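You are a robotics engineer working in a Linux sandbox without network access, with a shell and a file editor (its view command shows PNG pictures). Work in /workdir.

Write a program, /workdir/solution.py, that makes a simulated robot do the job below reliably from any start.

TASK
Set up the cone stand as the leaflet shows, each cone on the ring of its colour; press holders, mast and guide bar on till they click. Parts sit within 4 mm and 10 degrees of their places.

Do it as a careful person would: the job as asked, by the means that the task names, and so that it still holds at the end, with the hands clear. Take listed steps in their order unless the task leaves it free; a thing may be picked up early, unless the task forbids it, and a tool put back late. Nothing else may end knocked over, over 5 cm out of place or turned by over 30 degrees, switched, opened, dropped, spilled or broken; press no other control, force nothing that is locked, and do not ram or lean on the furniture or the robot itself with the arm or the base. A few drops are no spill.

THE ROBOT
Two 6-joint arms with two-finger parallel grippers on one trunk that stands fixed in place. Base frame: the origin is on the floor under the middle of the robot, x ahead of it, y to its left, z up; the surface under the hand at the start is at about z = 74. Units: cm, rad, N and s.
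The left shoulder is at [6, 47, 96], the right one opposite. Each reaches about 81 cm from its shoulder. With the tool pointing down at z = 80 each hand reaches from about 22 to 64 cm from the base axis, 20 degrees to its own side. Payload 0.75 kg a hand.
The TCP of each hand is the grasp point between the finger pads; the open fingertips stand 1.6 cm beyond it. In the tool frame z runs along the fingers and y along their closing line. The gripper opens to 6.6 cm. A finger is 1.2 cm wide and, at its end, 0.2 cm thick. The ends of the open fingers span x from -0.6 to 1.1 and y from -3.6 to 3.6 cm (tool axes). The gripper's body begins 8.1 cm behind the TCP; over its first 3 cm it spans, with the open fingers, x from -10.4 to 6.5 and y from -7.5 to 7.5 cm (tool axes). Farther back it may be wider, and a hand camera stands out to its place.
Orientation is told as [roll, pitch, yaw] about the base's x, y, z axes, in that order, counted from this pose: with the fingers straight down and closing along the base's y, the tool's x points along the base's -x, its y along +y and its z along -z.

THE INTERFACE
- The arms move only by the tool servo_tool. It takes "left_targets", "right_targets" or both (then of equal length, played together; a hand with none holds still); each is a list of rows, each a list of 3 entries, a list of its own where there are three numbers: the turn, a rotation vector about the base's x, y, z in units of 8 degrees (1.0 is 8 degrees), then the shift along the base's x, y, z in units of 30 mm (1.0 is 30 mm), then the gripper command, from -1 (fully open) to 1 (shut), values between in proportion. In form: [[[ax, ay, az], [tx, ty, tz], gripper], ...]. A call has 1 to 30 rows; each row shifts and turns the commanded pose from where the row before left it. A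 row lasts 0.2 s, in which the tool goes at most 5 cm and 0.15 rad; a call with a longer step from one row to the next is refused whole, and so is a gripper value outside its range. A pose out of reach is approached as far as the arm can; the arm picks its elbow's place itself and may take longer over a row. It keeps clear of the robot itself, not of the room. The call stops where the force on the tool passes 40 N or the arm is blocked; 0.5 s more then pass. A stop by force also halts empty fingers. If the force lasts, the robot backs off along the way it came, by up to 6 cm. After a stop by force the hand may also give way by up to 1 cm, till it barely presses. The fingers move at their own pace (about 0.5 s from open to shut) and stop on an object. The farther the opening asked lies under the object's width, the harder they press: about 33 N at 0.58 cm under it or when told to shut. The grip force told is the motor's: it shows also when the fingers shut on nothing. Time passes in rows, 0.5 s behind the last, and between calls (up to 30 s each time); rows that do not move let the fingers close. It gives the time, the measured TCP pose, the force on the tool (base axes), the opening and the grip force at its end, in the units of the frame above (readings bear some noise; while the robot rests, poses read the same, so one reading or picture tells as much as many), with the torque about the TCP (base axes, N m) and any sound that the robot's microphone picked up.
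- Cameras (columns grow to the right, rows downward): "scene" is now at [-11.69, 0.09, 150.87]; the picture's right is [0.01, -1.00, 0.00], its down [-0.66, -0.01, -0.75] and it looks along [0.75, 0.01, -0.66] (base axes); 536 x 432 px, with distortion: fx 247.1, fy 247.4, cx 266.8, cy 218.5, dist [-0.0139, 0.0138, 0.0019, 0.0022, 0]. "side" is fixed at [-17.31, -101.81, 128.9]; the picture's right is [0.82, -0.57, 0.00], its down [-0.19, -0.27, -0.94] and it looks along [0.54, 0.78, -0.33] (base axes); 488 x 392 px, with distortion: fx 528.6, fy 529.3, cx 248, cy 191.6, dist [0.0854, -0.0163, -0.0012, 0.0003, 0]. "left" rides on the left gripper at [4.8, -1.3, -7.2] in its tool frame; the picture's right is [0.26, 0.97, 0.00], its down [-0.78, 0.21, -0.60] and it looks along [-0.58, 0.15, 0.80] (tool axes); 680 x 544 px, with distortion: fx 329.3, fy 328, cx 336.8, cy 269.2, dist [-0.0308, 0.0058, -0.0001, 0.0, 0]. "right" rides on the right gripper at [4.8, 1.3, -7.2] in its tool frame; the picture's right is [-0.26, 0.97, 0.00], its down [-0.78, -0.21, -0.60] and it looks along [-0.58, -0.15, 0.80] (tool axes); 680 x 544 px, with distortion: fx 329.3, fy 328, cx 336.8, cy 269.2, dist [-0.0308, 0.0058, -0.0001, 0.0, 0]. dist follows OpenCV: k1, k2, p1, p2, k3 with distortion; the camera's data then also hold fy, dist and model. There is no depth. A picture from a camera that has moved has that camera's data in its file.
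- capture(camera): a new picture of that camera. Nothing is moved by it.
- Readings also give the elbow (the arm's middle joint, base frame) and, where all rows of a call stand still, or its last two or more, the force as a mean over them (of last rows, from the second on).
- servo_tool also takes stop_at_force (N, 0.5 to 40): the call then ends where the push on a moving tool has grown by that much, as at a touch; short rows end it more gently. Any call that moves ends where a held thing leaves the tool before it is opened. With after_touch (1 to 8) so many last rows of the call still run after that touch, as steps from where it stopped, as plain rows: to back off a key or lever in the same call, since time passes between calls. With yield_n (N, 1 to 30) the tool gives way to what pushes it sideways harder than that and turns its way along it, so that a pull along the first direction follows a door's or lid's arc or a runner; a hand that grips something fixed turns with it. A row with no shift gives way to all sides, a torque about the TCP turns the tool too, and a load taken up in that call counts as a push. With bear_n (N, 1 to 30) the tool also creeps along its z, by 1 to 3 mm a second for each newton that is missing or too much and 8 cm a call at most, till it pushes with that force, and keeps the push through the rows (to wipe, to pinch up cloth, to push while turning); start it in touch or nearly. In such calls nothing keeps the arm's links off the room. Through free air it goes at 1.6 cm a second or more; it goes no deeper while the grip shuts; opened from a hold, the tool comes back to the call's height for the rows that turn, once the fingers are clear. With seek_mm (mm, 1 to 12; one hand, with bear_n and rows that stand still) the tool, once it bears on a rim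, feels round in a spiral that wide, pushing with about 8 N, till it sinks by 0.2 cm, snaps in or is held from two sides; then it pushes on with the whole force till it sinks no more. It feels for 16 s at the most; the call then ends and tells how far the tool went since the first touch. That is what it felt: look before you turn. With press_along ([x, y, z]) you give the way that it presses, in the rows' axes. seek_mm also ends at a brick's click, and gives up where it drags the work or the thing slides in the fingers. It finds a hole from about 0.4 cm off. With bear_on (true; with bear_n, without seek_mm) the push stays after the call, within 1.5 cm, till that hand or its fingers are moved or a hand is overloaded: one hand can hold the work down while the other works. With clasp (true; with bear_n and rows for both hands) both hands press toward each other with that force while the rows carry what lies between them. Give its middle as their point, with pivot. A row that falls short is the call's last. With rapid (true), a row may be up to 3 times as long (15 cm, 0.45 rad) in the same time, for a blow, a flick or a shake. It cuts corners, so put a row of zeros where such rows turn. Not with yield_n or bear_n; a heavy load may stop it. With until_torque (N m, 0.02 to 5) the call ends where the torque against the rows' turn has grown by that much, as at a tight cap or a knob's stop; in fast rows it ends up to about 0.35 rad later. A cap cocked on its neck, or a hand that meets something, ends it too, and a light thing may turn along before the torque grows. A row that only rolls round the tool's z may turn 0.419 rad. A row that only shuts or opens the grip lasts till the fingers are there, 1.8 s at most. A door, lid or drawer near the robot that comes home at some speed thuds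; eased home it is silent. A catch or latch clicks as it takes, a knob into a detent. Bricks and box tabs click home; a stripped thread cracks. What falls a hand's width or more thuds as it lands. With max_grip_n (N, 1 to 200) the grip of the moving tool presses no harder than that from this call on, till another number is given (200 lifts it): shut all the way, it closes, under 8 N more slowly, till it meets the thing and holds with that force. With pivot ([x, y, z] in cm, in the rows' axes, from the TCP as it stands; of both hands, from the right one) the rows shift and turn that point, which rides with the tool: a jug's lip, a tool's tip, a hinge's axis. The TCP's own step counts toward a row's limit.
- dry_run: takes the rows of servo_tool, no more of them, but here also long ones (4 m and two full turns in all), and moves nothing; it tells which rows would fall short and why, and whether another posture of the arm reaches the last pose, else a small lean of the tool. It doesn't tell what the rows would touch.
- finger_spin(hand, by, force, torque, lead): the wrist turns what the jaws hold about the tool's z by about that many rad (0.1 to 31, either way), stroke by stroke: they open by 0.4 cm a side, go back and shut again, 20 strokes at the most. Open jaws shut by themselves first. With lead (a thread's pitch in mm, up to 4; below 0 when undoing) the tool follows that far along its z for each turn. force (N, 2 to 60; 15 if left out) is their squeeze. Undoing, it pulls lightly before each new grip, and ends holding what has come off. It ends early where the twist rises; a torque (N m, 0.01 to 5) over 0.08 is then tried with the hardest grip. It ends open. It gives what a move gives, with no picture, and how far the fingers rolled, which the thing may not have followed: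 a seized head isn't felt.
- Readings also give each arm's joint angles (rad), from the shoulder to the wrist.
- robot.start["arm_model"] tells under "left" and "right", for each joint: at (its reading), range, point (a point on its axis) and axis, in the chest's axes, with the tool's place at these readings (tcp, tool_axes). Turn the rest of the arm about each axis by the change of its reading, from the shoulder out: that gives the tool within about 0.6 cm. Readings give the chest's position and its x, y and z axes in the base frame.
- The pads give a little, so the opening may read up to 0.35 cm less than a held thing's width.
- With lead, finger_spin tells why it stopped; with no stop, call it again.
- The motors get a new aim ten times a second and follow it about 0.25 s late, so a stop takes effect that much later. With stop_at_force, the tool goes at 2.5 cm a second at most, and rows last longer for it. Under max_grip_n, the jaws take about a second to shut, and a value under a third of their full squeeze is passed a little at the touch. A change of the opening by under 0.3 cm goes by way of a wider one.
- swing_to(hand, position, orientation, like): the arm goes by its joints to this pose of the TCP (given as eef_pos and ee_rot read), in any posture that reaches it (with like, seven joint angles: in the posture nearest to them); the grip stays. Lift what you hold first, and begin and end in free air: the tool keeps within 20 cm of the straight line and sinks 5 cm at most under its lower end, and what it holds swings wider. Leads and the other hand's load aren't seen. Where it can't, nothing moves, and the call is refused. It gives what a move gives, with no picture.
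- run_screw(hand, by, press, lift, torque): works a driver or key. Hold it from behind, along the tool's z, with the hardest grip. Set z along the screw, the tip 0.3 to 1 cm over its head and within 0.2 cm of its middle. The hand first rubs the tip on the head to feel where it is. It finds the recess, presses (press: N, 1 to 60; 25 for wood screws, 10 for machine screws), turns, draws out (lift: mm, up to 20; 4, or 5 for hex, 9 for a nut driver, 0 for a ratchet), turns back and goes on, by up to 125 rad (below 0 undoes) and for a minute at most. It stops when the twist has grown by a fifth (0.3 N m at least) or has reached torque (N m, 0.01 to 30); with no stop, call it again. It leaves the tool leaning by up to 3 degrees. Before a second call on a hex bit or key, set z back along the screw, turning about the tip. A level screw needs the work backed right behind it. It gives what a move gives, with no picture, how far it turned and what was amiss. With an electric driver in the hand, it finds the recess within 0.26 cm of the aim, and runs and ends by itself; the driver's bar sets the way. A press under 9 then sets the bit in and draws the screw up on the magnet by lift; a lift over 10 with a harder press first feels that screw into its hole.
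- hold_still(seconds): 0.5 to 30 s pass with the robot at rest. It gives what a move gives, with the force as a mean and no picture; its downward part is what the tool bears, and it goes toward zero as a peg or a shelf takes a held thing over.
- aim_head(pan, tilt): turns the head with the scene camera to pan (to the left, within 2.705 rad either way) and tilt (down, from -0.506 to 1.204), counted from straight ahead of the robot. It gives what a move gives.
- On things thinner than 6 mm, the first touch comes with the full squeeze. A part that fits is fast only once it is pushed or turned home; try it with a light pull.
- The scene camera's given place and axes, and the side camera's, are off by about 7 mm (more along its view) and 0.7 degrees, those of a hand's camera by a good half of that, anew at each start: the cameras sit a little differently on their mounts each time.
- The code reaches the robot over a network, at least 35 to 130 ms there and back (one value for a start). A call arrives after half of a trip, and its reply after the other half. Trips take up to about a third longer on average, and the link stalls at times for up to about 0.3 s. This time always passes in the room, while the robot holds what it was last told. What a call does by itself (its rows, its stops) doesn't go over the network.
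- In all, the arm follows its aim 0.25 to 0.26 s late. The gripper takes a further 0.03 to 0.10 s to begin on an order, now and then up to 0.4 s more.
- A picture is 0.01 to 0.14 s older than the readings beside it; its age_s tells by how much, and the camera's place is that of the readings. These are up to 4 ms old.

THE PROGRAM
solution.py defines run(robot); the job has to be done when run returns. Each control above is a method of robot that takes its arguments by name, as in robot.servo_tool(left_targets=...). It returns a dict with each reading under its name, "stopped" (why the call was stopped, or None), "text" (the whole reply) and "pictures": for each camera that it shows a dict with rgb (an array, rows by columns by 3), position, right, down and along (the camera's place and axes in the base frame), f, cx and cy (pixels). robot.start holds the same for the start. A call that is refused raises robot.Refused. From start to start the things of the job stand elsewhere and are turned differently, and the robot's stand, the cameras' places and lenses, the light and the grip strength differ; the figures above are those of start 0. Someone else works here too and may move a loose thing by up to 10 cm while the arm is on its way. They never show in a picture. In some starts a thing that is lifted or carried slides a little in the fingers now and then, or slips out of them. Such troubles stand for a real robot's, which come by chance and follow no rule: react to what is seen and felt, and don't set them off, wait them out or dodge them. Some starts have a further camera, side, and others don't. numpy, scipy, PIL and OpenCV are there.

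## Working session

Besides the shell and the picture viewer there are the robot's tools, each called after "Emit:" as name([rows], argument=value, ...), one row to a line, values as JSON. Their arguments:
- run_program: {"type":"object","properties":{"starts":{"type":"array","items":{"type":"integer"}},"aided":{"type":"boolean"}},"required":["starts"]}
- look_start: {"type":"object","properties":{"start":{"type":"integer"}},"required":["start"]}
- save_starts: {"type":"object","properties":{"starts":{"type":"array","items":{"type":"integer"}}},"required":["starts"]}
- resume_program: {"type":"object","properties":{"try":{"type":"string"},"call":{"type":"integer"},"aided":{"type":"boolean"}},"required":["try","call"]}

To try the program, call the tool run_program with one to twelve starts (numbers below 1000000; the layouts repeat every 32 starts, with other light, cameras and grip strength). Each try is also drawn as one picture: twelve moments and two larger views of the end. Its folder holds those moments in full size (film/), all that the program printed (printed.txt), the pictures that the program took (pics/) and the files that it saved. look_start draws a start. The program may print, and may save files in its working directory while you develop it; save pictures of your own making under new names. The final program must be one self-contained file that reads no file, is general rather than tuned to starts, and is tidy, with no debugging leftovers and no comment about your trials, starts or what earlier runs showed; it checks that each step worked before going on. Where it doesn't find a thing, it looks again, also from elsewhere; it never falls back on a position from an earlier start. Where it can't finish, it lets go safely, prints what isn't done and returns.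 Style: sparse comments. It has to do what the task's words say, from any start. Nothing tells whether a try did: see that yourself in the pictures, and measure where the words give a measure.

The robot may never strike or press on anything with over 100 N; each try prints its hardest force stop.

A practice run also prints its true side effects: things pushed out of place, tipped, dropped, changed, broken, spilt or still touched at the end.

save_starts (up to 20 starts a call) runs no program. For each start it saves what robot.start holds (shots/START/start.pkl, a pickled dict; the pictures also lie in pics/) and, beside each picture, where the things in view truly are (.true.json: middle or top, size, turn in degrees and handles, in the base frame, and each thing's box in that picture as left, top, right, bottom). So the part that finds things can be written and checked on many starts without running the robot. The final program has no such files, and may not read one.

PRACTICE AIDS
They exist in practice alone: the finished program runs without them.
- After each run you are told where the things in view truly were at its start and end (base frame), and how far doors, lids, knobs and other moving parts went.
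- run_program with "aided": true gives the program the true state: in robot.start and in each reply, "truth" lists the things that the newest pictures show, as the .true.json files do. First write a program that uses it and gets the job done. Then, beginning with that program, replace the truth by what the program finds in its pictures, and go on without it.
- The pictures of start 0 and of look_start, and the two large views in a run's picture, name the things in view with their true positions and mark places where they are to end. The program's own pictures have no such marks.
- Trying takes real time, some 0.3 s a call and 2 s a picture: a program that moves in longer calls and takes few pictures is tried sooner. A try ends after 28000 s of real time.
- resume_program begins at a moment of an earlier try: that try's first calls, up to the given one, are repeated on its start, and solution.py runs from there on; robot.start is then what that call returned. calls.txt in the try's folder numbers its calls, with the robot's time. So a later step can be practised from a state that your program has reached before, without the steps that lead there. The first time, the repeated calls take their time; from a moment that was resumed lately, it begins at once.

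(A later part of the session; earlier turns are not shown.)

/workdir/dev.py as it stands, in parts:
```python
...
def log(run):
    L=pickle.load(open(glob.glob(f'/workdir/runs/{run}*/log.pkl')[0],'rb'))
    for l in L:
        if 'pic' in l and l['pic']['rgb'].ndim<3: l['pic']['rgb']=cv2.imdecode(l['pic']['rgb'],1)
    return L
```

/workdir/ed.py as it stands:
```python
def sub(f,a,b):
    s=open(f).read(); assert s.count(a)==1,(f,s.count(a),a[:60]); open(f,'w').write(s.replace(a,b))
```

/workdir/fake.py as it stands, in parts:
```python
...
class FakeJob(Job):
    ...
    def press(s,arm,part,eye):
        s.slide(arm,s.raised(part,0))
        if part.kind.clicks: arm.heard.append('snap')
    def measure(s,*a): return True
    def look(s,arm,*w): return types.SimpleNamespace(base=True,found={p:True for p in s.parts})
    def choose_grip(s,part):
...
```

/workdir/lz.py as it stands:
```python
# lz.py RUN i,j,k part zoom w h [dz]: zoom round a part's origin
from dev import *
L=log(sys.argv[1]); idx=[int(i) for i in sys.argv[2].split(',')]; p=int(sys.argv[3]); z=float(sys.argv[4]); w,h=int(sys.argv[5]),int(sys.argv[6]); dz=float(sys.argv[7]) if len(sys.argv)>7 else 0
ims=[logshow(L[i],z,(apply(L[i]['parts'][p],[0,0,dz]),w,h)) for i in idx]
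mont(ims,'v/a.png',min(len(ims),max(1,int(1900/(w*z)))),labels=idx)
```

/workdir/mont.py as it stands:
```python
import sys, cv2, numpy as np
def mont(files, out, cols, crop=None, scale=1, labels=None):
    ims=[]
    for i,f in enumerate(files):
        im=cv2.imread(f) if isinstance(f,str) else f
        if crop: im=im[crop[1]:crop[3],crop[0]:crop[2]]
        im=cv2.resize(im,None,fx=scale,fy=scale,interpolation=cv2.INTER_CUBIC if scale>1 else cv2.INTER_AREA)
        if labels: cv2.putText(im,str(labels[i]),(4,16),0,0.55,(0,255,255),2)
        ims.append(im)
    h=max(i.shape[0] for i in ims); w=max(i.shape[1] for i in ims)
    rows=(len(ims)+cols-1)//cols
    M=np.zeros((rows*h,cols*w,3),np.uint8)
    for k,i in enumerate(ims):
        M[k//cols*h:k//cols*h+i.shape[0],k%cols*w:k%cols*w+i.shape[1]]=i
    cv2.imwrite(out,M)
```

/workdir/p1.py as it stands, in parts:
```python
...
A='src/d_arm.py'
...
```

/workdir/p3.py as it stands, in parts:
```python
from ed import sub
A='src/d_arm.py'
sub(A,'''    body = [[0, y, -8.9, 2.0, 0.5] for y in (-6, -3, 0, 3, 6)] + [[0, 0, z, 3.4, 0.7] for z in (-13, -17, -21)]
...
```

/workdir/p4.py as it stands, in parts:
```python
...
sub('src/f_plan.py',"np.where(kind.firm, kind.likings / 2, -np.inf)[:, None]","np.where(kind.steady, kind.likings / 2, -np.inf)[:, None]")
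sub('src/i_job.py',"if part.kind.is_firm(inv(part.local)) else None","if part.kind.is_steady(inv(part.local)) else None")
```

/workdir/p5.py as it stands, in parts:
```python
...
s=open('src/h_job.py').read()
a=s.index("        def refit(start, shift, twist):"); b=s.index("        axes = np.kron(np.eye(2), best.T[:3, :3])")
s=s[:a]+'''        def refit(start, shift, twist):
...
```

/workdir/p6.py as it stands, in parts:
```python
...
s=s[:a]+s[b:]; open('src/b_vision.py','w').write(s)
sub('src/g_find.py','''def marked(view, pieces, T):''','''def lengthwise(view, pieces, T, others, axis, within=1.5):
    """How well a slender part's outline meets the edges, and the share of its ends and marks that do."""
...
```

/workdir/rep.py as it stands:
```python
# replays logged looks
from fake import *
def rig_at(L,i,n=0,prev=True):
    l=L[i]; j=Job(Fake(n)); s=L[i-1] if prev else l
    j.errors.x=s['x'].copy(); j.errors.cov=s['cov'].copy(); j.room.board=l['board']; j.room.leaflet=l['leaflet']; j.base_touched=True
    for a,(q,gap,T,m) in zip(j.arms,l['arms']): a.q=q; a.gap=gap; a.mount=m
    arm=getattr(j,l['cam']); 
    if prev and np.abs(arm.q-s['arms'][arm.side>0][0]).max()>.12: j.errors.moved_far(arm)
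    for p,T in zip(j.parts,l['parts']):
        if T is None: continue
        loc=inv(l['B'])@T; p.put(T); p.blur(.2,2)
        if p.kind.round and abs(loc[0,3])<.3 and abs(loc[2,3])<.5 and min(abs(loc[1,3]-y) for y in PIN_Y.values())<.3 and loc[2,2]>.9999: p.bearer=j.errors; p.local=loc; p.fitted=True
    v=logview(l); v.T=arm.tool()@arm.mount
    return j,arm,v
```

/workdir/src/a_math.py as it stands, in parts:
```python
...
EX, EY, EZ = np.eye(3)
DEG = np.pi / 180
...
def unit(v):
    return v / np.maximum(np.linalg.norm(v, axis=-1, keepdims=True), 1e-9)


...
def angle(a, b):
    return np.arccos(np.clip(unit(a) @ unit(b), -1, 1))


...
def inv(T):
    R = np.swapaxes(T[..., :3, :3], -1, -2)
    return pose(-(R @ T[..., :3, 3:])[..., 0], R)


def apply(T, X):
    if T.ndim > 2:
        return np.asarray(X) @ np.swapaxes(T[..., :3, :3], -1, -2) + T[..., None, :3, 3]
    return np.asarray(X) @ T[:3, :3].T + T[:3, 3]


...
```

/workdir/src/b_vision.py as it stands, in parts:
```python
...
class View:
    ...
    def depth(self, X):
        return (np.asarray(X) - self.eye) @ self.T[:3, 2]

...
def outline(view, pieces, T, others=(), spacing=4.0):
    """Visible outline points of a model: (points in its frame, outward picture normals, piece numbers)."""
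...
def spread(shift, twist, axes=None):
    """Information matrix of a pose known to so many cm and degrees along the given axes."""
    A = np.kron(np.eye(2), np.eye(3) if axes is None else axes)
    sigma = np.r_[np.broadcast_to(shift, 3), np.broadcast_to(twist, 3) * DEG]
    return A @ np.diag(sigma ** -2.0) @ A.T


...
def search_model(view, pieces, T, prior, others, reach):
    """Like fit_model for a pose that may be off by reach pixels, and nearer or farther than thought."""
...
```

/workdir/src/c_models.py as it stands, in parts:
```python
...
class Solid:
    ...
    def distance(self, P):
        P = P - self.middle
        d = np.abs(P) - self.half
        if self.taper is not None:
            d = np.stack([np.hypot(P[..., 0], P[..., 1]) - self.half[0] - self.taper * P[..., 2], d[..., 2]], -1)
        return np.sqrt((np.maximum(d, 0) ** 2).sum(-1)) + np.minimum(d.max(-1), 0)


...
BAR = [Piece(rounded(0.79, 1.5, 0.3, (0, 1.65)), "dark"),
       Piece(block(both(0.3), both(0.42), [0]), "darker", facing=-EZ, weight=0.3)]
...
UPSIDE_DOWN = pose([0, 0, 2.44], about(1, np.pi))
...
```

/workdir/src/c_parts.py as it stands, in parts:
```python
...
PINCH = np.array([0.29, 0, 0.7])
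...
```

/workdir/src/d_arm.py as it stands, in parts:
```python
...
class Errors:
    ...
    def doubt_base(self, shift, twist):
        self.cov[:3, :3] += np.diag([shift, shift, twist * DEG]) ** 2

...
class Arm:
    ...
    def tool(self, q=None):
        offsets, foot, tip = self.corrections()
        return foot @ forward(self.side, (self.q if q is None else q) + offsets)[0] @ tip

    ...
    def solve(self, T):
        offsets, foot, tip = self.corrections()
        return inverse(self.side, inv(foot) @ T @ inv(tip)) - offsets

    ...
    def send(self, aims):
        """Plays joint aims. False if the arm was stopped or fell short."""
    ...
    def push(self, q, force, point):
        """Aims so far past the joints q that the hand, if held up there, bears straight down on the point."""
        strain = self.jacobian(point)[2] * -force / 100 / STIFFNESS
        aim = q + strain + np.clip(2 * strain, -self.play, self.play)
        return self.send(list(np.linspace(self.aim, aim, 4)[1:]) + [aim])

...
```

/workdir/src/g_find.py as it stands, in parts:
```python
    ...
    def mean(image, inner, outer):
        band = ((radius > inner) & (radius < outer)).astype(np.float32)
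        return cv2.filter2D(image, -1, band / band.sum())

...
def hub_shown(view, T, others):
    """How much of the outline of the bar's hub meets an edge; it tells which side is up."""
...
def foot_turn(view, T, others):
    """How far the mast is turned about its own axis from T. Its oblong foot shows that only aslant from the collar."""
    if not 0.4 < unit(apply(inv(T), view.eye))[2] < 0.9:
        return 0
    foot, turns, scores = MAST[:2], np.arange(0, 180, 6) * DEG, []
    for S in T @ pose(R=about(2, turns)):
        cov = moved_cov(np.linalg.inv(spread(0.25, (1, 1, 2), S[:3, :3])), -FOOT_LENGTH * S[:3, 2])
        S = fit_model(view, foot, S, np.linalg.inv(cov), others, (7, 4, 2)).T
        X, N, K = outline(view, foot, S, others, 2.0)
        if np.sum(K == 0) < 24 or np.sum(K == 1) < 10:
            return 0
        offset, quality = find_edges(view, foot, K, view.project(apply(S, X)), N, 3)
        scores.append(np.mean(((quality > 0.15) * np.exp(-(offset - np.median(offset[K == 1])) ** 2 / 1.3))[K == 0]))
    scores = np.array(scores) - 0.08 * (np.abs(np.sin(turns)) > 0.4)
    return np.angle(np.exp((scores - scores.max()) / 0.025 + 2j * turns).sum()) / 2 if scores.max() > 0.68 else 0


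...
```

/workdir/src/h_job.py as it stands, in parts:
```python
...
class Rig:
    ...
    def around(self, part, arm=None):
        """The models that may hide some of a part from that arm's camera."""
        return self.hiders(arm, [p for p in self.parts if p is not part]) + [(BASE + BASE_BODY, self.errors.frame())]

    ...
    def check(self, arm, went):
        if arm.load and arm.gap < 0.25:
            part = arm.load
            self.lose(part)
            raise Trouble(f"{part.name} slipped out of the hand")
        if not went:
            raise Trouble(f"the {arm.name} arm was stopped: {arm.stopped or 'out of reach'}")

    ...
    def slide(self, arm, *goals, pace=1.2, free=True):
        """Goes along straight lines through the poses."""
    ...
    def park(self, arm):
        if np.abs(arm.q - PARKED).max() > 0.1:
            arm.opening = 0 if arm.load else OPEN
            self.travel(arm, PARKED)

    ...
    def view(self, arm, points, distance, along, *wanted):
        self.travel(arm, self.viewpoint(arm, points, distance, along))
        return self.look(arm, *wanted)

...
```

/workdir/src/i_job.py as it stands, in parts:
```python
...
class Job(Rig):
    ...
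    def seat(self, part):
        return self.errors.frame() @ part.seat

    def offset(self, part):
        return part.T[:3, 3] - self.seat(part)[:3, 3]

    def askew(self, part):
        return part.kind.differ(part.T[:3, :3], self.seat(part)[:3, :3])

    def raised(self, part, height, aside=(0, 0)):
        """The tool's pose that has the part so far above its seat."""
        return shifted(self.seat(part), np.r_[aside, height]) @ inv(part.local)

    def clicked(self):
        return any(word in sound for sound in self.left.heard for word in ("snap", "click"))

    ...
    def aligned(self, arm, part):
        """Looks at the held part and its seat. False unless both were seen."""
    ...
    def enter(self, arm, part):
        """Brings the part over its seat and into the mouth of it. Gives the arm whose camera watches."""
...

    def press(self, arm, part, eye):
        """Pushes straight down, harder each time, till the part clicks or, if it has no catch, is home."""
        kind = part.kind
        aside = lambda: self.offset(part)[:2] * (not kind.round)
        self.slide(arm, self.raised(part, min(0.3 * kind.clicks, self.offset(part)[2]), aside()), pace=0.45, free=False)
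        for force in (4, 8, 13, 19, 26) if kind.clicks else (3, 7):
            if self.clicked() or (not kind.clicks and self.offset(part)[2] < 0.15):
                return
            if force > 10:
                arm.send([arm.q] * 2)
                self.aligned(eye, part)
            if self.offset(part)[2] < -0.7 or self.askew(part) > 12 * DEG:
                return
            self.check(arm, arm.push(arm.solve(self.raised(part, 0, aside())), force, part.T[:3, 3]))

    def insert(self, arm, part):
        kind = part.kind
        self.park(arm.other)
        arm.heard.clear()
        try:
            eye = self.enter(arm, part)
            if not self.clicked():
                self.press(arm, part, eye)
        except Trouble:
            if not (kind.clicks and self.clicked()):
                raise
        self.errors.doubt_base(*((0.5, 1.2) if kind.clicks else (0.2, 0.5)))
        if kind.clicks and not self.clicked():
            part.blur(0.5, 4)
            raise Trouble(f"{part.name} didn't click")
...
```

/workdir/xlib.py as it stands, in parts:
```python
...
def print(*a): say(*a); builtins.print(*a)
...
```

```bash
cd /workdir && python3 - <<'E'
from ed import sub
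sub('src/g_find.py','if not 0.4 < unit(apply(inv(T), view.eye))[2] < 0.9:','if not 0.45 < unit(apply(inv(T), view.eye))[2] < 0.9:')
sub('src/d_arm.py','return self.send(list(np.linspace(self.aim, aim, 4)[1:]) + [aim])','return self.send(list(np.linspace(self.aim, aim, 4)[1:]) + [aim] * 3)')
sub('src/i_job.py','''    def press(self, arm, part, eye):
        """Pushes straight down, harder each time, till the part clicks or, if it has no catch, is home."""
        kind = part.kind
        aside = lambda: self.offset(part)[:2] * (not kind.round)
        self.slide(arm, self.raised(part, min(0.3 * kind.clicks, self.offset(part)[2]), aside()), pace=0.45, free=False)
        for force in (4, 8, 13, 19, 26) if kind.clicks else (3, 7):
            if self.clicked() or (not kind.clicks and self.offset(part)[2] < 0.15):
                return
            if force > 10:
                arm.send([arm.q] * 2)
                self.aligned(eye, part)
            if self.offset(part)[2] < -0.7 or self.askew(part) > 12 * DEG:
                return
            self.check(arm, arm.push(arm.solve(self.raised(part, 0, aside())), force, part.T[:3, 3]))

    def insert(self, arm, part):
        kind = part.kind
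        self.park(arm.other)
        arm.heard.clear()
        try:
            eye = self.enter(arm, part)
            if not self.clicked():
                self.press(arm, part, eye)
        except Trouble:
            if not (kind.clicks and self.clicked()):
                raise
        self.errors.doubt_base(*((0.5, 1.2) if kind.clicks else (0.2, 0.5)))
        if kind.clicks and not self.clicked():
''','''    def resists(self, arm, part):
        """Whether a part that is all the way home stays there under a light pull."""
        height = self.offset(part)[2]
        if abs(height) > 0.17:
            return False
        self.check(arm, arm.push(arm.q, -5, part.T[:3, 3]))
        return self.offset(part)[2] < height + 0.15

    def press(self, arm, part, eye):
        """Pushes straight down, harder each time, till the part is home. True if it is fast there."""
        kind = part.kind
        aside = lambda: self.offset(part)[:2] * (not kind.round)
        self.slide(arm, self.raised(part, min(0.3 * kind.clicks, self.offset(part)[2]), aside()), pace=0.45, free=False)
        for force in (4, 8, 13, 19, 26) if kind.clicks else (3, 7):
            if self.clicked() or (not kind.clicks and self.offset(part)[2] < 0.15):
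                break
            if force > 10:
                arm.send([arm.q] * 2)
                if self.aligned(eye, part) and force > 15 and self.resists(arm, part):
                    return True
            if self.offset(part)[2] < -0.7 or self.askew(part) > 12 * DEG:
                break
            self.check(arm, arm.push(arm.solve(self.raised(part, 0, aside())), force, part.T[:3, 3]))
        return self.clicked()

    def insert(self, arm, part):
        kind = part.kind
        self.park(arm.other)
        arm.heard.clear()
        try:
            eye = self.enter(arm, part)
            fast = self.clicked() or self.press(arm, part, eye)
        except Trouble:
            fast = kind.clicks and self.clicked()
            if not fast:
                raise
        self.errors.doubt_base(*((0.5, 1.2) if kind.clicks else (0.2, 0.5)))
        if kind.clicks and not fast:
''')
sub('fake.py','''        if part.kind.clicks: arm.heard.append('snap')
''','''        if part.kind.clicks: arm.heard.append('snap')
        return s.clicked()
''')
E
grep -n "def press" -A12 fault.py | head -30
cat > rf.py <<'E'
from rep import *
out=[]
for run in sys.argv[1].split(','):
    L=log(run); n=int(run.split('start')[1])%32
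    for i,l in enumerate(L):
        T=l['parts'][9]
        t=[t for t in l['truth'] if 'guide' in t['name']]
        if l['tool'] is None or T is None or not t: continue
        tilt=np.degrees(angle(T[:3,2],EZ))
        if abs(t[0]['tilt']-90)<8 : ok=True
        else: ok=(tilt<90)==(t[0]['tilt']<90)
        if not ok: T=T@UPSIDE_DOWN
        j,arm,v=rig_at(L,i,n,False); p=j.bar; o=j.around(p,arm)
        if v.depth(T[:3,3])>35: continue
        holder=min(j.arms,key=lambda a:min(s.distance(apply(inv(T),apply(a.tool(),PINCH))) for s in p.kind.solids))
        held=min(s.distance(apply(inv(T),apply(holder.tool(),PINCH))) for s in p.kind.solids)<1.2 and holder.gap<2
        r=[]
        for S in (T,T@UPSIDE_DOWN):
            f=search_model(v,BAR,S,spread(.4,8),o,8); X,N,K=outline(v,BAR,f.T,o); r+=[hub_shown(v,f.T,o),f.support,(K==0).sum()]
        out.append(('own' if held and holder is arm else 'obs' if held else 'lie',run,i,ok,*r))
pickle.dump(out,open(sys.argv[2],'wb'))
E
export OMP_NUM_THREADS=1; (python3 rf.py 025_start24,025_start2,025_start5,025_start7,025_start9,025_start10,025_start3,025_start11,025_start13,023_start14,023_start15 v/r1.pkl & python3 rf.py 025_start20,025_start21,025_start31,024_start1,024_start17,024_start28,024_start29,024_start4,024_start8,023_start26,023_start6 v/r2.pkl; wait) 2>&1 | tail
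python3 - <<'F'
import pickle,numpy as np
R=pickle.load(open('v/r1.pkl','rb'))+pickle.load(open('v/r2.pkl','rb'))
for k in ('lie','own','obs'):
    S=[r for r in R if r[0]==k]; A=np.array([r[4:] for r in S],float)
    false=(A[:,0]<.8)&(A[:,3]>A[:,0]+.2)&(A[:,4]>A[:,1]-.05); true=(A[:,3]<.8)&(A[:,0]>A[:,3]+.2)&(A[:,1]>A[:,4]-.05)
    print(k,len(S),'would mend',true.mean().round(2),'false',[(s[1][2:3]+'_'+s[1][9:],s[2],np.round(s[4:],2).tolist()) for s,f in zip(S,false) if f],'logged wrong',[(s[1][2:3]+'_'+s[1][9:],s[2]) for s in S if not s[3]])
F
```

```text
83:    def press(s,arm,part,eye):
84-        s.slide(arm,s.raised(part,0)); r=[r for r in s.real if arm.name in r.hands]
85-        if part.kind.clicks and r and s.rng.random()>s.p*.15 and np.linalg.norm(r[0].T[:3,3]-s.seat(part)[:3,3])<.6: arm.heard.append('snap'); r[0].locked=True; r[0].T=s.seat(part)
86-    def choose_grip(s,part):
87-        r=Job.choose_grip(s,part); nm=part.name.split()[1][:3]; s.notes.append(f'{nm}:{r[1].name[0].upper()}{r[0]:.0f}' if r else nm+':NONE'); return r
88-    enter=Job.enter
89-    def inspect(s,p,arm=None):
90-        r=super().inspect(p,arm)
91-        if not r: s.notes.append('INSPECT-')
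92-        return r
93-if __name__=='__main__':
94-    for n in [int(a) for a in sys.argv[1].split(',')]:
95-        t0=time.process_time(); j=FaultJob(n,int(sys.argv[2]),float(sys.argv[3])); dev.print=lambda *a,**k: j.notes.append('!'+str(a[-1]).replace('the ','').replace(' ','_')); j.work(); j.finish()
lie 1100 would mend 0.1 false [('3_14', 19, [0.03, 0.67, 33.0, 0.28, 0.65, 36.0]), ('3_26', 15, [0.59, 0.93, 22.0, 0.96, 0.95, 23.0])] logged wrong [('3_14', 19), ('3_14', 20), ('3_15', 7), ('4_28', 9), ('4_28', 10), ('4_28', 11), ('4_28', 12), ('4_28', 13), ('4_28', 14), ('4_28', 15), ('4_28', 16), ('4_28', 17), ('4_28', 18), ('4_28', 19), ('4_28', 20), ('4_28', 21), ('4_28', 22), ('4_28', 23), ('4_28', 24), ('4_28', 27), ('4_28', 28), ('4_28', 29), ('4_28', 31), ('4_28', 32), ('4_28', 33), ('4_28', 34), ('4_28', 35), ('4_28', 38), ('4_28', 39), ('4_28', 40), ('4_28', 41), ('4_28', 42), ('4_28', 43), ('4_28', 45), ('4_28', 46), ('4_28', 47), ('4_28', 48), ('4_28', 49), ('4_28', 50), ('3_26', 15)]
own 90 would mend 0.51 false [] logged wrong []
obs 114 would mend 0.82 false [] logged wrong []
```

```bash
cd /workdir && python3 - <<'E'
from ed import sub
sub('dev.py',"glob.glob(f'/workdir/runs/{run}*/log.pkl')[0]","sorted(glob.glob(f'/workdir/runs/{run}*/log.pkl'),key=len)[0]")
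sub('fault.py',"r[0].locked=True; r[0].T=s.seat(part)\n","r[0].locked=True; r[0].T=s.seat(part)\n        return s.clicked()\n")
E
python3 rf.py 025_start3,025_start2,024_start1 v/r1.pkl 2>&1 | tail -3; python3 - <<'F'
import pickle,numpy as np
for s in pickle.load(open('v/r1.pkl','rb')):
    if s[0]!='lie' or (s[1]=='025_start3' and s[2]>68): print(s[:4],np.round(s[4:],2).tolist())
F
python3 lz.py 025_start3 74,75,77 9 2.5 250 250 0.8 2>&1 | tail -3
```

```text
('lie', '025_start3', 69, np.True_) [0.95, 0.96, 39.0, 0.79, 0.85, 43.0]
('own', '025_start3', 70, np.True_) [0.94, 0.94, 54.0, 0.48, 0.75, 64.0]
('lie', '025_start3', 73, np.True_) [0.97, 0.92, 35.0, 0.74, 0.9, 31.0]
('own', '025_start3', 74, np.True_) [0.47, 0.78, 19.0, 0.41, 0.8, 22.0]
('own', '025_start3', 75, np.False_) [0.67, 0.77, 18.0, 0.67, 0.83, 21.0]
('own', '025_start3', 76, np.False_) [0.67, 0.78, 18.0, 0.67, 0.83, 21.0]
('own', '025_start3', 77, np.False_) [0.67, 0.82, 21.0, 0.52, 0.84, 21.0]
('lie', '025_start3', 78, np.True_) [1.0, 0.91, 27.0, 0.64, 0.88, 25.0]
('lie', '025_start3', 79, np.True_) [1.0, 0.93, 34.0, 0.61, 0.91, 31.0]
('own', '025_start3', 80, np.True_) [0.93, 0.95, 15.0, nan, 0.97, 11.0]
('own', '025_start3', 81, True) [0.19, 0.93, 16.0, nan, 0.94, 14.0]
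('obs', '025_start3', 82, True) [nan, 0.84, 14.0, 0.28, 0.73, 18.0]
('own', '025_start3', 83, True) [nan, 0.76, 7.0, 0.2, 0.47, 15.0]
('own', '025_start3', 84, np.True_) [nan, 0.78, 8.0, 0.2, 0.46, 15.0]
('obs', '025_start3', 85, np.True_) [0.95, 0.77, 37.0, 0.05, 0.53, 40.0]
('obs', '025_start3', 86, np.True_) [0.82, 0.87, 40.0, 0.05, 0.68, 41.0]
('obs', '025_start3', 87, np.True_) [0.52, 0.82, 40.0, 0.02, 0.7, 41.0]
('obs', '025_start3', 88, np.True_) [0.97, 0.9, 37.0, 0.03, 0.71, 37.0]
('obs', '025_start3', 89, np.True_) [1.0, 0.92, 36.0, 0.08, 0.71, 37.0]
('obs', '025_start3', 90, np.True_) [1.0, 0.93, 36.0, 0.03, 0.73, 37.0]
('obs', '025_start3', 91, np.True_) [0.97, 0.93, 36.0, 0.05, 0.71, 37.0]
('own', '025_start3', 92, np.True_) [nan, 0.0, 2.0, nan, 0.0, 2.0]
('own', '025_start2', 64, np.True_) [0.89, 0.93, 57.0, 0.38, 0.73, 65.0]
('own', '025_start2', 65, np.True_) [0.84, 0.77, 56.0, 0.85, 0.6, 61.0]
('obs', '025_start2', 66, np.True_) [1.0, 0.95, 39.0, 0.05, 0.74, 40.0]
('own', '025_start2', 67, np.True_) [0.76, 0.89, 21.0, nan, 0.85, 8.0]
('own', '025_start2', 68, np.True_) [0.95, 0.83, 20.0, nan, 0.78, 11.0]
('obs', '025_start2', 69, np.True_) [1.0, 0.9, 15.0, 0.13, 0.73, 30.0]
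('obs', '025_start2', 70, np.True_) [nan, 0.89, 13.0, 0.17, 0.71, 30.0]
('obs', '025_start2', 71, np.True_) [0.93, 0.9, 29.0, 0.07, 0.67, 29.0]
('own', '024_start1', 60, np.True_) [nan, 0.54, 13.0, 0.07, 0.5, 15.0]
('own', '024_start1', 61, np.True_) [nan, 0.54, 13.0, nan, 0.5, 13.0]
('obs', '024_start1', 62, np.True_) [0.82, 0.77, 22.0, 0.0, 0.67, 18.0]
('obs', '024_start1', 63, np.True_) [0.58, 0.79, 33.0, 0.08, 0.67, 36.0]
('own', '024_start1', 64, np.True_) [0.79, 0.85, 39.0, 0.46, 0.73, 46.0]
('own', '024_start1', 65, np.True_) [0.79, 0.85, 39.0, 0.44, 0.73, 48.0]
('obs', '024_start1', 66, np.True_) [0.76, 0.89, 34.0, 0.15, 0.76, 34.0]
('own', '024_start1', 67, np.True_) [nan, 0.78, 11.0, nan, 0.71, 8.0]
('own', '024_start1', 68, np.True_) [nan, 0.96, 9.0, nan, 0.85, 9.0]
('obs', '024_start1', 69, np.True_) [0.97, 0.93, 35.0, 0.17, 0.77, 36.0]
('obs', '024_start1', 70, np.True_) [1.0, 0.92, 40.0, 0.27, 0.73, 41.0]
('obs', '024_start1', 71, np.True_) [0.97, 0.93, 38.0, 0.1, 0.7, 40.0]
('obs', '024_start1', 72, np.True_) [0.92, 0.93, 37.0, 0.14, 0.7, 37.0]
```

```bash
cd /workdir; wc -l src/*; cat mk.sh; grep -n "hub_shown" src/*.py
```

```text
    87 src/a_math.py
   307 src/b_vision.py
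   137 src/c_models.py
   129 src/c_parts.py
   283 src/d_arm.py
   118 src/e_space.py
   169 src/f_plan.py
   220 src/g_find.py
   318 src/h_job.py
   447 src/i_job.py
  2215 total
#!/bin/bash
# mk.sh -> traced build; mk.sh final -> plain build
if [ "$1" = final ]; then cat src/*.py > solution.py; else cat src/*.py xlib.py $1 > solution.py; fi
python3 -c "import ast;ast.parse(open('solution.py').read())"
src/g_find.py:85:def hub_shown(view, T, others):
src/h_job.py:134:        if part is self.bar and hub_shown(view, best.T, others) < 0.8:
src/h_job.py:136:            if hub_shown(view, fit.T, others) > hub_shown(view, best.T, others) + 0.2 and fit.support > best.support - 0.05:
```

```bash
cd /workdir; cat src/a_math.py src/b_vision.py
```

```text
"""Sets up the overlock cone stand: holders, cones, mast, guide bar. Units: cm, rad, N."""
import copy

import cv2
import numpy as np
from scipy.linalg import block_diag
from scipy.optimize import linear_sum_assignment
from scipy.sparse.csgraph import dijkstra
from scipy.spatial import ConvexHull
from scipy.spatial.transform import Rotation

EX, EY, EZ = np.eye(3)
DEG = np.pi / 180


# ---------------------------------------------------------------- poses

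def unit(v):
    return v / np.maximum(np.linalg.norm(v, axis=-1, keepdims=True), 1e-9)


def turn(v):
    return cv2.Rodrigues(np.asarray(v, float))[0]


def turn_of(R):
    return Rotation.from_matrix(R).as_rotvec()


def about(axis, a):
    i, j = (axis + 1) % 3, (axis + 2) % 3
    R = np.zeros(np.shape(a) + (3, 3))
    R[..., axis, axis] = 1
    R[..., i, i] = R[..., j, j] = np.cos(a)
    R[..., j, i], R[..., i, j] = np.sin(a), -np.sin(a)
    return R


def turn_onto(a, b):
    axis = np.cross(a, b)
    if np.linalg.norm(axis) < 1e-9:
        axis = np.cross(a, EX if abs(a[0]) < 0.9 else EY) * 1e-6
    return turn(unit(axis * 1e6) * angle(a, b))


def angle(a, b):
    return np.arccos(np.clip(unit(a) @ unit(b), -1, 1))


def pose(p=(0, 0, 0), R=np.eye(3)):
    T = np.zeros(np.broadcast_shapes(np.shape(p)[:-1], np.shape(R)[:-2]) + (4, 4))
    T[..., :3, :3], T[..., :3, 3], T[..., 3, 3] = R, p, 1
    return T


def inv(T):
    R = np.swapaxes(T[..., :3, :3], -1, -2)
    return pose(-(R @ T[..., :3, 3:])[..., 0], R)


def apply(T, X):
    if T.ndim > 2:
        return np.asarray(X) @ np.swapaxes(T[..., :3, :3], -1, -2) + T[..., None, :3, 3]
    return np.asarray(X) @ T[:3, :3].T + T[:3, 3]


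def nudge(T, x):
    """T shifted by x[:3] and turned about its origin by x[3:], both in the outer axes."""
    return pose(T[:3, 3] + x[:3], turn(x[3:]) @ T[:3, :3])


def shifted(T, d):
    return pose(T[..., :3, 3] + d, T[..., :3, :3])


def between(A, B):
    return np.r_[B[:3, 3] - A[:3, 3], turn_of(B[:3, :3] @ A[:3, :3].T)]


def moved_cov(cov, lever):
    G = np.eye(6)
    G[:3, 3:] = np.cross(np.eye(3), lever).T
    return G @ cov @ G.T


def soft(x, zero, one):
    return np.clip((x - zero) / (one - zero), 0, 1)


# ---------------------------------------------------------------- pictures and edge fitting

COLOURS = ("yellow", "green", "red", "blue")
EDGE_BIAS, MIRROR_BIAS = 0.35, 1.5


class Piece:
    """A convex part of a model. A flat one (with a facing) is seen from that side only."""

    def __init__(self, points, look, around=None, facing=None, weight=1.0, edges=True):
        self.points = np.asarray(points, float)
        self.look, self.around, self.facing = look, around, facing
        self.weight, self.edges, self.shiny = weight, edges, look in ("steel", "mirror")
        self.planes = None
        if facing is None:
            self.planes = np.unique(ConvexHull(self.points).equations.round(5), axis=0)

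    def moved(self, T, trust):
        other = copy.copy(self)
        other.points, other.weight = apply(T, self.points), trust * self.weight
        if self.facing is None:
            other.planes = self.planes @ inv(T)
        else:
            other.facing = T[:3, :3] @ self.facing
        return other

    def hides(self, eye, X, margin=0.0, beyond=-0.12):
        """Whether the sight lines from eye to X (and so much farther) pass through the piece."""
        d = X - eye
        length = np.linalg.norm(d, axis=1)
        start = self.planes[:, :3] @ eye + self.planes[:, 3] - margin
        rate = (d / length[:, None]) @ self.planes[:, :3].T
        t = -start / np.where(np.abs(rate) < 1e-9, 1e-9, rate)
        enter = np.where(rate < 0, t, -np.inf).max(1)
        leave = np.where(rate >= 0, t, np.inf).min(1)
        return (enter < leave) & (enter < length + beyond) & (leave > 0)


class View:
    """A picture with its camera; T (columns: right, down, along) is the camera's pose."""

    def __init__(self, pic, gain=1.0):
        u, _, v = np.linalg.svd(np.array([pic["right"], pic["down"], pic["along"]], float).T)
        self.read = pose(pic["position"], u @ v)
        self.T = self.read
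        self.K = np.array([[pic["f"], 0, pic["cx"]], [0, pic.get("fy", pic["f"]), pic["cy"]], [0, 0, 1.0]])
        self.dist = np.array(pic.get("dist", [0] * 5), float)
        self.gain = gain
        self.rgb = cv2.GaussianBlur((np.asarray(pic["rgb"]) * gain).astype(np.float32), (0, 0), 0.6)
        self.height, self.width = self.rgb.shape[:2]
        self.blocked = self.blank()
        self.maps = {}

    @property
    def eye(self):
        return self.T[:3, 3]

    def regained(self, gain):
        other = copy.copy(self)
        other.rgb, other.gain, other.maps = (self.rgb * gain / self.gain).astype(np.float32), gain, {}
        return other

    def likeness(self, look):
        if not self.maps:
            log = np.log(self.rgb + 6)
            u, v = log[..., 0] - log[..., 1], log[..., 2] - log[..., 1]
            value = self.rgb.max(2)
            level, tint = np.log(value + 8), np.maximum(np.abs(u), np.abs(v))
            neutral = soft(u - v, 0.44, 0.26) * soft(tint, 0.34, 0.22)
            dull = soft(0.48 - (u - v) + 0.55 * (5.2 - level), 0.2, 0.45)
            self.maps = {
                "yellow": soft(-v, 0.55, 0.74) * soft(u, 0.5, 0.38) * soft(u, -0.15, -0.05) * soft(-v - u, 0.3, 0.45),
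                "green": soft(np.minimum(-u, -v), 0.04, 0.18),
                "red": soft(u, 0.42, 0.65) * soft(u + v, 0.05, 0.3),
                "blue": soft(np.minimum(v, v - u - 0.15), 0.08, 0.22),
                "level": level,
                "grey": neutral,
                "dark": np.maximum(dull * soft(tint, 0.4, 0.28) * soft(value, 175, 135), soft(value, 50, 30)),
                "steel": np.maximum(soft(u - v, 0.42, 0.28), soft(value, 135, 100)) * soft(tint, 0.45, 0.33),
                "black": soft(value, 95, 55),
                "white": neutral * soft(value, 90, 150),
                "odd": np.maximum(np.maximum(dull, soft(u - v, 0.34, 0.2)), soft(u - v, 0.8, 1) * soft(value, 70, 100)),
            }
        return self.maps[look]

    def project(self, X):
        C = (np.asarray(X) - self.eye) @ self.T[:3, :3]
        z = np.maximum(C[..., 2], 0.05)
        x, y = C[..., 0] / z, C[..., 1] / z
        r = np.minimum(x * x + y * y, 2.5)
        k1, k2, p1, p2, k3 = self.dist
        g = 1 + r * (k1 + r * (k2 + r * k3))
        cx, cy = np.clip(x, -1.6, 1.6), np.clip(y, -1.6, 1.6)
        x, y = x * g + 2 * p1 * cx * cy + p2 * (r + 2 * cx * cx), y * g + p1 * (r + 2 * cy * cy) + 2 * p2 * cx * cy
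        return np.stack([self.K[0, 0] * x + self.K[0, 2], self.K[1, 1] * y + self.K[1, 2]], -1)

    def depth(self, X):
        return (np.asarray(X) - self.eye) @ self.T[:3, 2]

    def rays(self, uv):
        n = cv2.undistortPoints(np.asarray(uv, float).reshape(-1, 1, 2), self.K, self.dist).reshape(-1, 2)
        return np.c_[n, np.ones(len(n))] @ self.T[:3, :3].T

    def at_height(self, uv, z):
        r = self.rays(uv)
        return self.eye + r * ((z - self.eye[2]) / np.minimum(r[:, 2], -1e-3))[:, None]

    def open_at(self, uv, border=3):
        u, v = np.round(uv[..., 0]).astype(int), np.round(uv[..., 1]).astype(int)
        inside = (u >= border) & (u < self.width - border) & (v >= border) & (v < self.height - border)
        return inside & (self.blocked[v.clip(0, self.height - 1), u.clip(0, self.width - 1)] == 0)

    def patch(self, point, half, scale):
        """A view of what lies within half (cm) round a point, at scale pixels a cm, and a way to cut maps to it."""
        zoom, size = scale * self.depth(point) / self.K[0, 0], int(2 * half * scale)
        A = np.r_[np.c_[zoom * np.eye(2), size / 2 - zoom * self.project(point)], [[0, 0, 1]]]
        small = copy.copy(self)
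        small.K, small.width, small.height = A @ self.K, size, size
        return small, lambda image: cv2.warpAffine(cv2.GaussianBlur(image, (0, 0), 0.35 / zoom), A[:2], (size, size))

    def blank(self):
        return np.zeros((self.height, self.width), np.uint8)

    def paint(self, image, pieces, T, value=1):
        for piece in pieces:
            X = apply(T, piece.points)
            X = X[self.depth(X) > 0.4]
            if len(X) > 2:
                hull = cv2.convexHull(self.project(X).clip(-2e4, 2e4).astype(np.float32))
                cv2.fillConvexPoly(image, np.round(hull * 16).astype(np.int32), value, cv2.LINE_8, 4)
        return image


def sample(image, uv):
    uv = uv.astype(np.float32)
    return cv2.remap(image, uv[..., 0], uv[..., 1], cv2.INTER_LINEAR, borderMode=cv2.BORDER_REPLICATE)


def in_sight(view, X, others):
    """Which points show in the picture, past the other models (pieces, pose)."""
    keep = view.open_at(view.project(X))
    for pieces, T in others:
        eye, local = apply(inv(T), view.eye), apply(inv(T), X)
        for piece in pieces:
            if piece.planes is not None and keep.any():
                keep[keep] = ~piece.hides(eye, local[keep], 0.15, 0.0)
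    return keep


def outline(view, pieces, T, others=(), spacing=4.0):
    """Visible outline points of a model: (points in its frame, outward picture normals, piece numbers)."""
    eye = apply(inv(T), view.eye)
    points, normals, owners = [], [], []
    for k, piece in enumerate(pieces):
        P = piece.points
        if not piece.edges or (piece.facing is not None and unit(eye - P.mean(0)) @ piece.facing < 0.12):
            continue
        C = apply(inv(view.T) @ T, P)
        if C[:, 2].min() < 0.5:
            continue
        order = cv2.convexHull((C[:, :2] / C[:, 2:] * 300).astype(np.float32), returnPoints=False)[:, 0]
        A, B = P[order], P[np.roll(order, -1)]
        step = view.project(apply(T, B)) - view.project(apply(T, A))
        ends = np.r_[0, np.cumsum(np.linalg.norm(step, axis=1) + 1e-6)]
        count = int(np.clip(ends[-1] / spacing, 8, 160))
        at = (np.arange(count) + 0.5) * ends[-1] / count
        i = np.searchsorted(ends, at) - 1
        points.append(A[i] + (B[i] - A[i]) * ((at - ends[i]) / (ends[i + 1] - ends[i]))[:, None])
        normals.append(unit(np.c_[step[i, 1], -step[i, 0]]))
        owners.append(np.full(count, k))
    if not points:
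        return np.zeros((0, 3)), np.zeros((0, 2)), np.zeros(0, int)
    X, N, K = np.concatenate(points), np.concatenate(normals), np.concatenate(owners)
    keep = view.open_at(view.project(apply(T, X)))
    X, N, K = X[keep], N[keep], K[keep]
    for k, piece in enumerate(pieces):
        if piece.planes is not None and len(X):
            same = np.array([p.look == piece.look and p.facing is None for p in pieces])[K]
            keep = (K == k) | ~piece.hides(eye, X, 0.02, np.where(same, 99.0, -0.25))
            X, N, K = X[keep], N[keep], K[keep]
    keep = in_sight(view, apply(T, X), others)
    return X[keep], N[keep], K[keep]


def edge_gate(view, pieces, K, inner, outer):
    """How well the picture inside and outside an edge has the looks that the pieces ask for."""
    gate = np.ones(inner.shape[:-1], np.float32)
    for look, around in {(pieces[k].look, pieces[k].around) for k in np.unique(K)}:
        rows = np.array([(p.look, p.around) == (look, around) for p in pieces])[K]
        inside = lambda name: sample(view.likeness(name), inner[rows])
        outside = lambda name: sample(view.likeness(name), outer[rows])
        if look in ("darker", "lighter"):
            g = soft((outside("level") - inside("level")) * (1 if look == "darker" else -1), 0.05, 0.35)
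        elif look == "dark":
            g = soft(outside("level") - inside("level"), -0.15, 0.25) * (0.65 + 0.35 * inside("dark")) \
                * (1 - 0.6 * outside("dark"))
        elif look == "mirror":
            g = 0.25 + 0.75 * soft(outside("level") - inside("level"), 0.02, 0.2)
        elif look == "steel":
            g = 0.5 + 0.5 * (inside("grey") - outside("grey"))
        else:
            g = inside(look) * (1 if around else 1 - 0.85 * outside(look))
        gate[rows] = g * outside(around) if around else g
    return gate


def find_edges(view, pieces, K, uv, N, reach):
    """Offsets (px) along the normals to the best edges, and how good these are."""
    s = np.arange(-reach - 1.5, reach + 1.6, 0.5)
    line = uv[:, None] + N[:, None] * s[None, :, None]
    colour = sample(view.rgb, line)
    slope = np.linalg.norm(colour[:, 4:] - colour[:, :-4], axis=2)
    left, mid, right = slope[:, :-2], slope[:, 1:-1], slope[:, 2:]
    line, s = line[:, 3:-3], s[3:-3]
    gate = edge_gate(view, pieces, K, line - 2.2 * N[:, None], line + 2.2 * N[:, None])
    quality = gate * mid / (mid + 14) * ((mid >= left) & (mid > right)) * view.open_at(line)
    best = (quality * (1 - 0.45 * (s / (reach + 0.5)) ** 2)).argmax(1)
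    rows = np.arange(len(uv))
    a, b, c = left[rows, best], mid[rows, best], right[rows, best]
    return s[best] + 0.25 * np.clip((a - c) / np.minimum(a - 2 * b + c, -1e-6), -1, 1), quality[rows, best]


def best_shift(view, pieces, T, others, reach):
    """Searches the picture round the expected outline; gives T moved across the line of sight."""
    X, N, K = outline(view, pieces, T, others, 6.0)
    if len(X) < 8:
        return T
    X, N, K = (a[::1 + len(K) // 160] for a in (X, N, K))
    uv = view.project(apply(T, X))
    stride = 2.0 if reach < 26 else 3.0
    s = np.arange(-reach, reach + 0.1, stride)
    shifts = np.stack(np.meshgrid(s, s), -1).reshape(-1, 2)
    at = uv[:, None] + shifts[None]
    gate = edge_gate(view, pieces, K, at - 3 * N[:, None], at + 3 * N[:, None]) * view.open_at(at)
    shift = shifts[(gate.mean(0) * (1 - 0.2 * (shifts ** 2).sum(1) / reach ** 2)).argmax()]
    middle = apply(T, X.mean(0))
    centre = view.project(middle)
    a, b = view.rays([centre, centre + shift])
    return shifted(T, (unit(b) - unit(a)) * np.linalg.norm(middle - view.eye))


def spread(shift, twist, axes=None):
    """Information matrix of a pose known to so many cm and degrees along the given axes."""
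    A = np.kron(np.eye(2), np.eye(3) if axes is None else axes)
    sigma = np.r_[np.broadcast_to(shift, 3), np.broadcast_to(twist, 3) * DEG]
    return A @ np.diag(sigma ** -2.0) @ A.T


class Fit:
    """Pose T of a model, with the share (support) and number (count) of outline points that met an edge."""

    def __init__(self, T, info, support=0.0, count=0):
        self.T, self.info, self.support, self.count = T, info, support, count


def fit_model(view, pieces, T, prior, others=(), reaches=(8, 5, 3, 2), centre=None):
    """Moves a model till its outline lies on the edges in the view; prior holds it near centre."""
    centre = T if centre is None else centre
    weights, mirrors = np.array([p.weight for p in pieces]), np.array([p.shiny for p in pieces])
    for reach in reaches:
        X, N, K = outline(view, pieces, T, others)
        if len(X) < 6:
            return Fit(T, prior)
        uv = view.project(apply(T, X))
        offset, quality = find_edges(view, pieces, K, uv, N, reach)
        goal, weight = uv + N * offset[:, None], quality * (quality > 0.15) * weights[K]
        if np.count_nonzero(weight) < 6:
            return Fit(T, prior)
        # A picture's outlines may all show too wide or too narrow, and highlights do the same to each mirroring piece.
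        groups, member = np.unique(np.where(mirrors[K], K, -1), return_inverse=True)
        member, bias = np.eye(len(groups))[member], np.where(groups < 0, EDGE_BIAS, MIRROR_BIAS)
        for scale in np.array([0.6, 0.35, 0.25, 0.25]) * reach:
            W = apply(T, X)
            uv = view.project(W)
            miss = ((goal - uv) * N).sum(1)
            G = np.stack([((view.project(W + 0.01 * e) - uv) * N).sum(1) * 100 for e in np.eye(3)], 1)
            J, scale = np.c_[G, np.cross(W - T[:3, 3], G)], scale + mirrors[K]
            w = weight / (1 + (miss / scale) ** 2) ** 2 / np.maximum(scale, 0.7) ** 2
            lean, total = (J.T * w) @ member, w @ member + bias ** -2
            info = prior + (J.T * w) @ J - lean / total @ lean.T
            pull = -prior @ between(centre, T) + J.T @ (w * miss) - lean / total @ (w * miss @ member)
            T = nudge(T, np.linalg.solve(info, pull))
    met = (weight > 0) & (np.abs(miss) < 1.2 + mirrors[K])
    shares = [met[kind].mean() for kind in (mirrors[K], ~mirrors[K]) if kind.sum() >= min(20, len(K) / 2)]
    return Fit(T, info, np.mean(shares), int(met.sum()))


def search_model(view, pieces, T, prior, others, reach):
    """Like fit_model for a pose that may be off by reach pixels, and nearer or farther than thought."""
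    if reach <= 9:
        best = fit_model(view, pieces, T, prior, others, (7, 4, 2, 2))
        if best.support > 0.75:
            return best
    else:
        best = Fit(T, prior)
    X = outline(view, pieces, T, others)[0]
    sight = apply(T, X.mean(0)) - view.eye if len(X) else np.zeros(3)
    for scale in (0, -1, 1):
        start = shifted(T, sight * scale * np.clip(reach / 330, 0.03, 0.07))
        start = best_shift(view, pieces, start, others, max(reach, 10))
        fit = fit_model(view, pieces, start, prior, others, (14, 9, 6, 4, 2, 2), T)
        best = max(best, fit, key=lambda f: f.support)
        if best.support > 0.8:
            break
    return best
```

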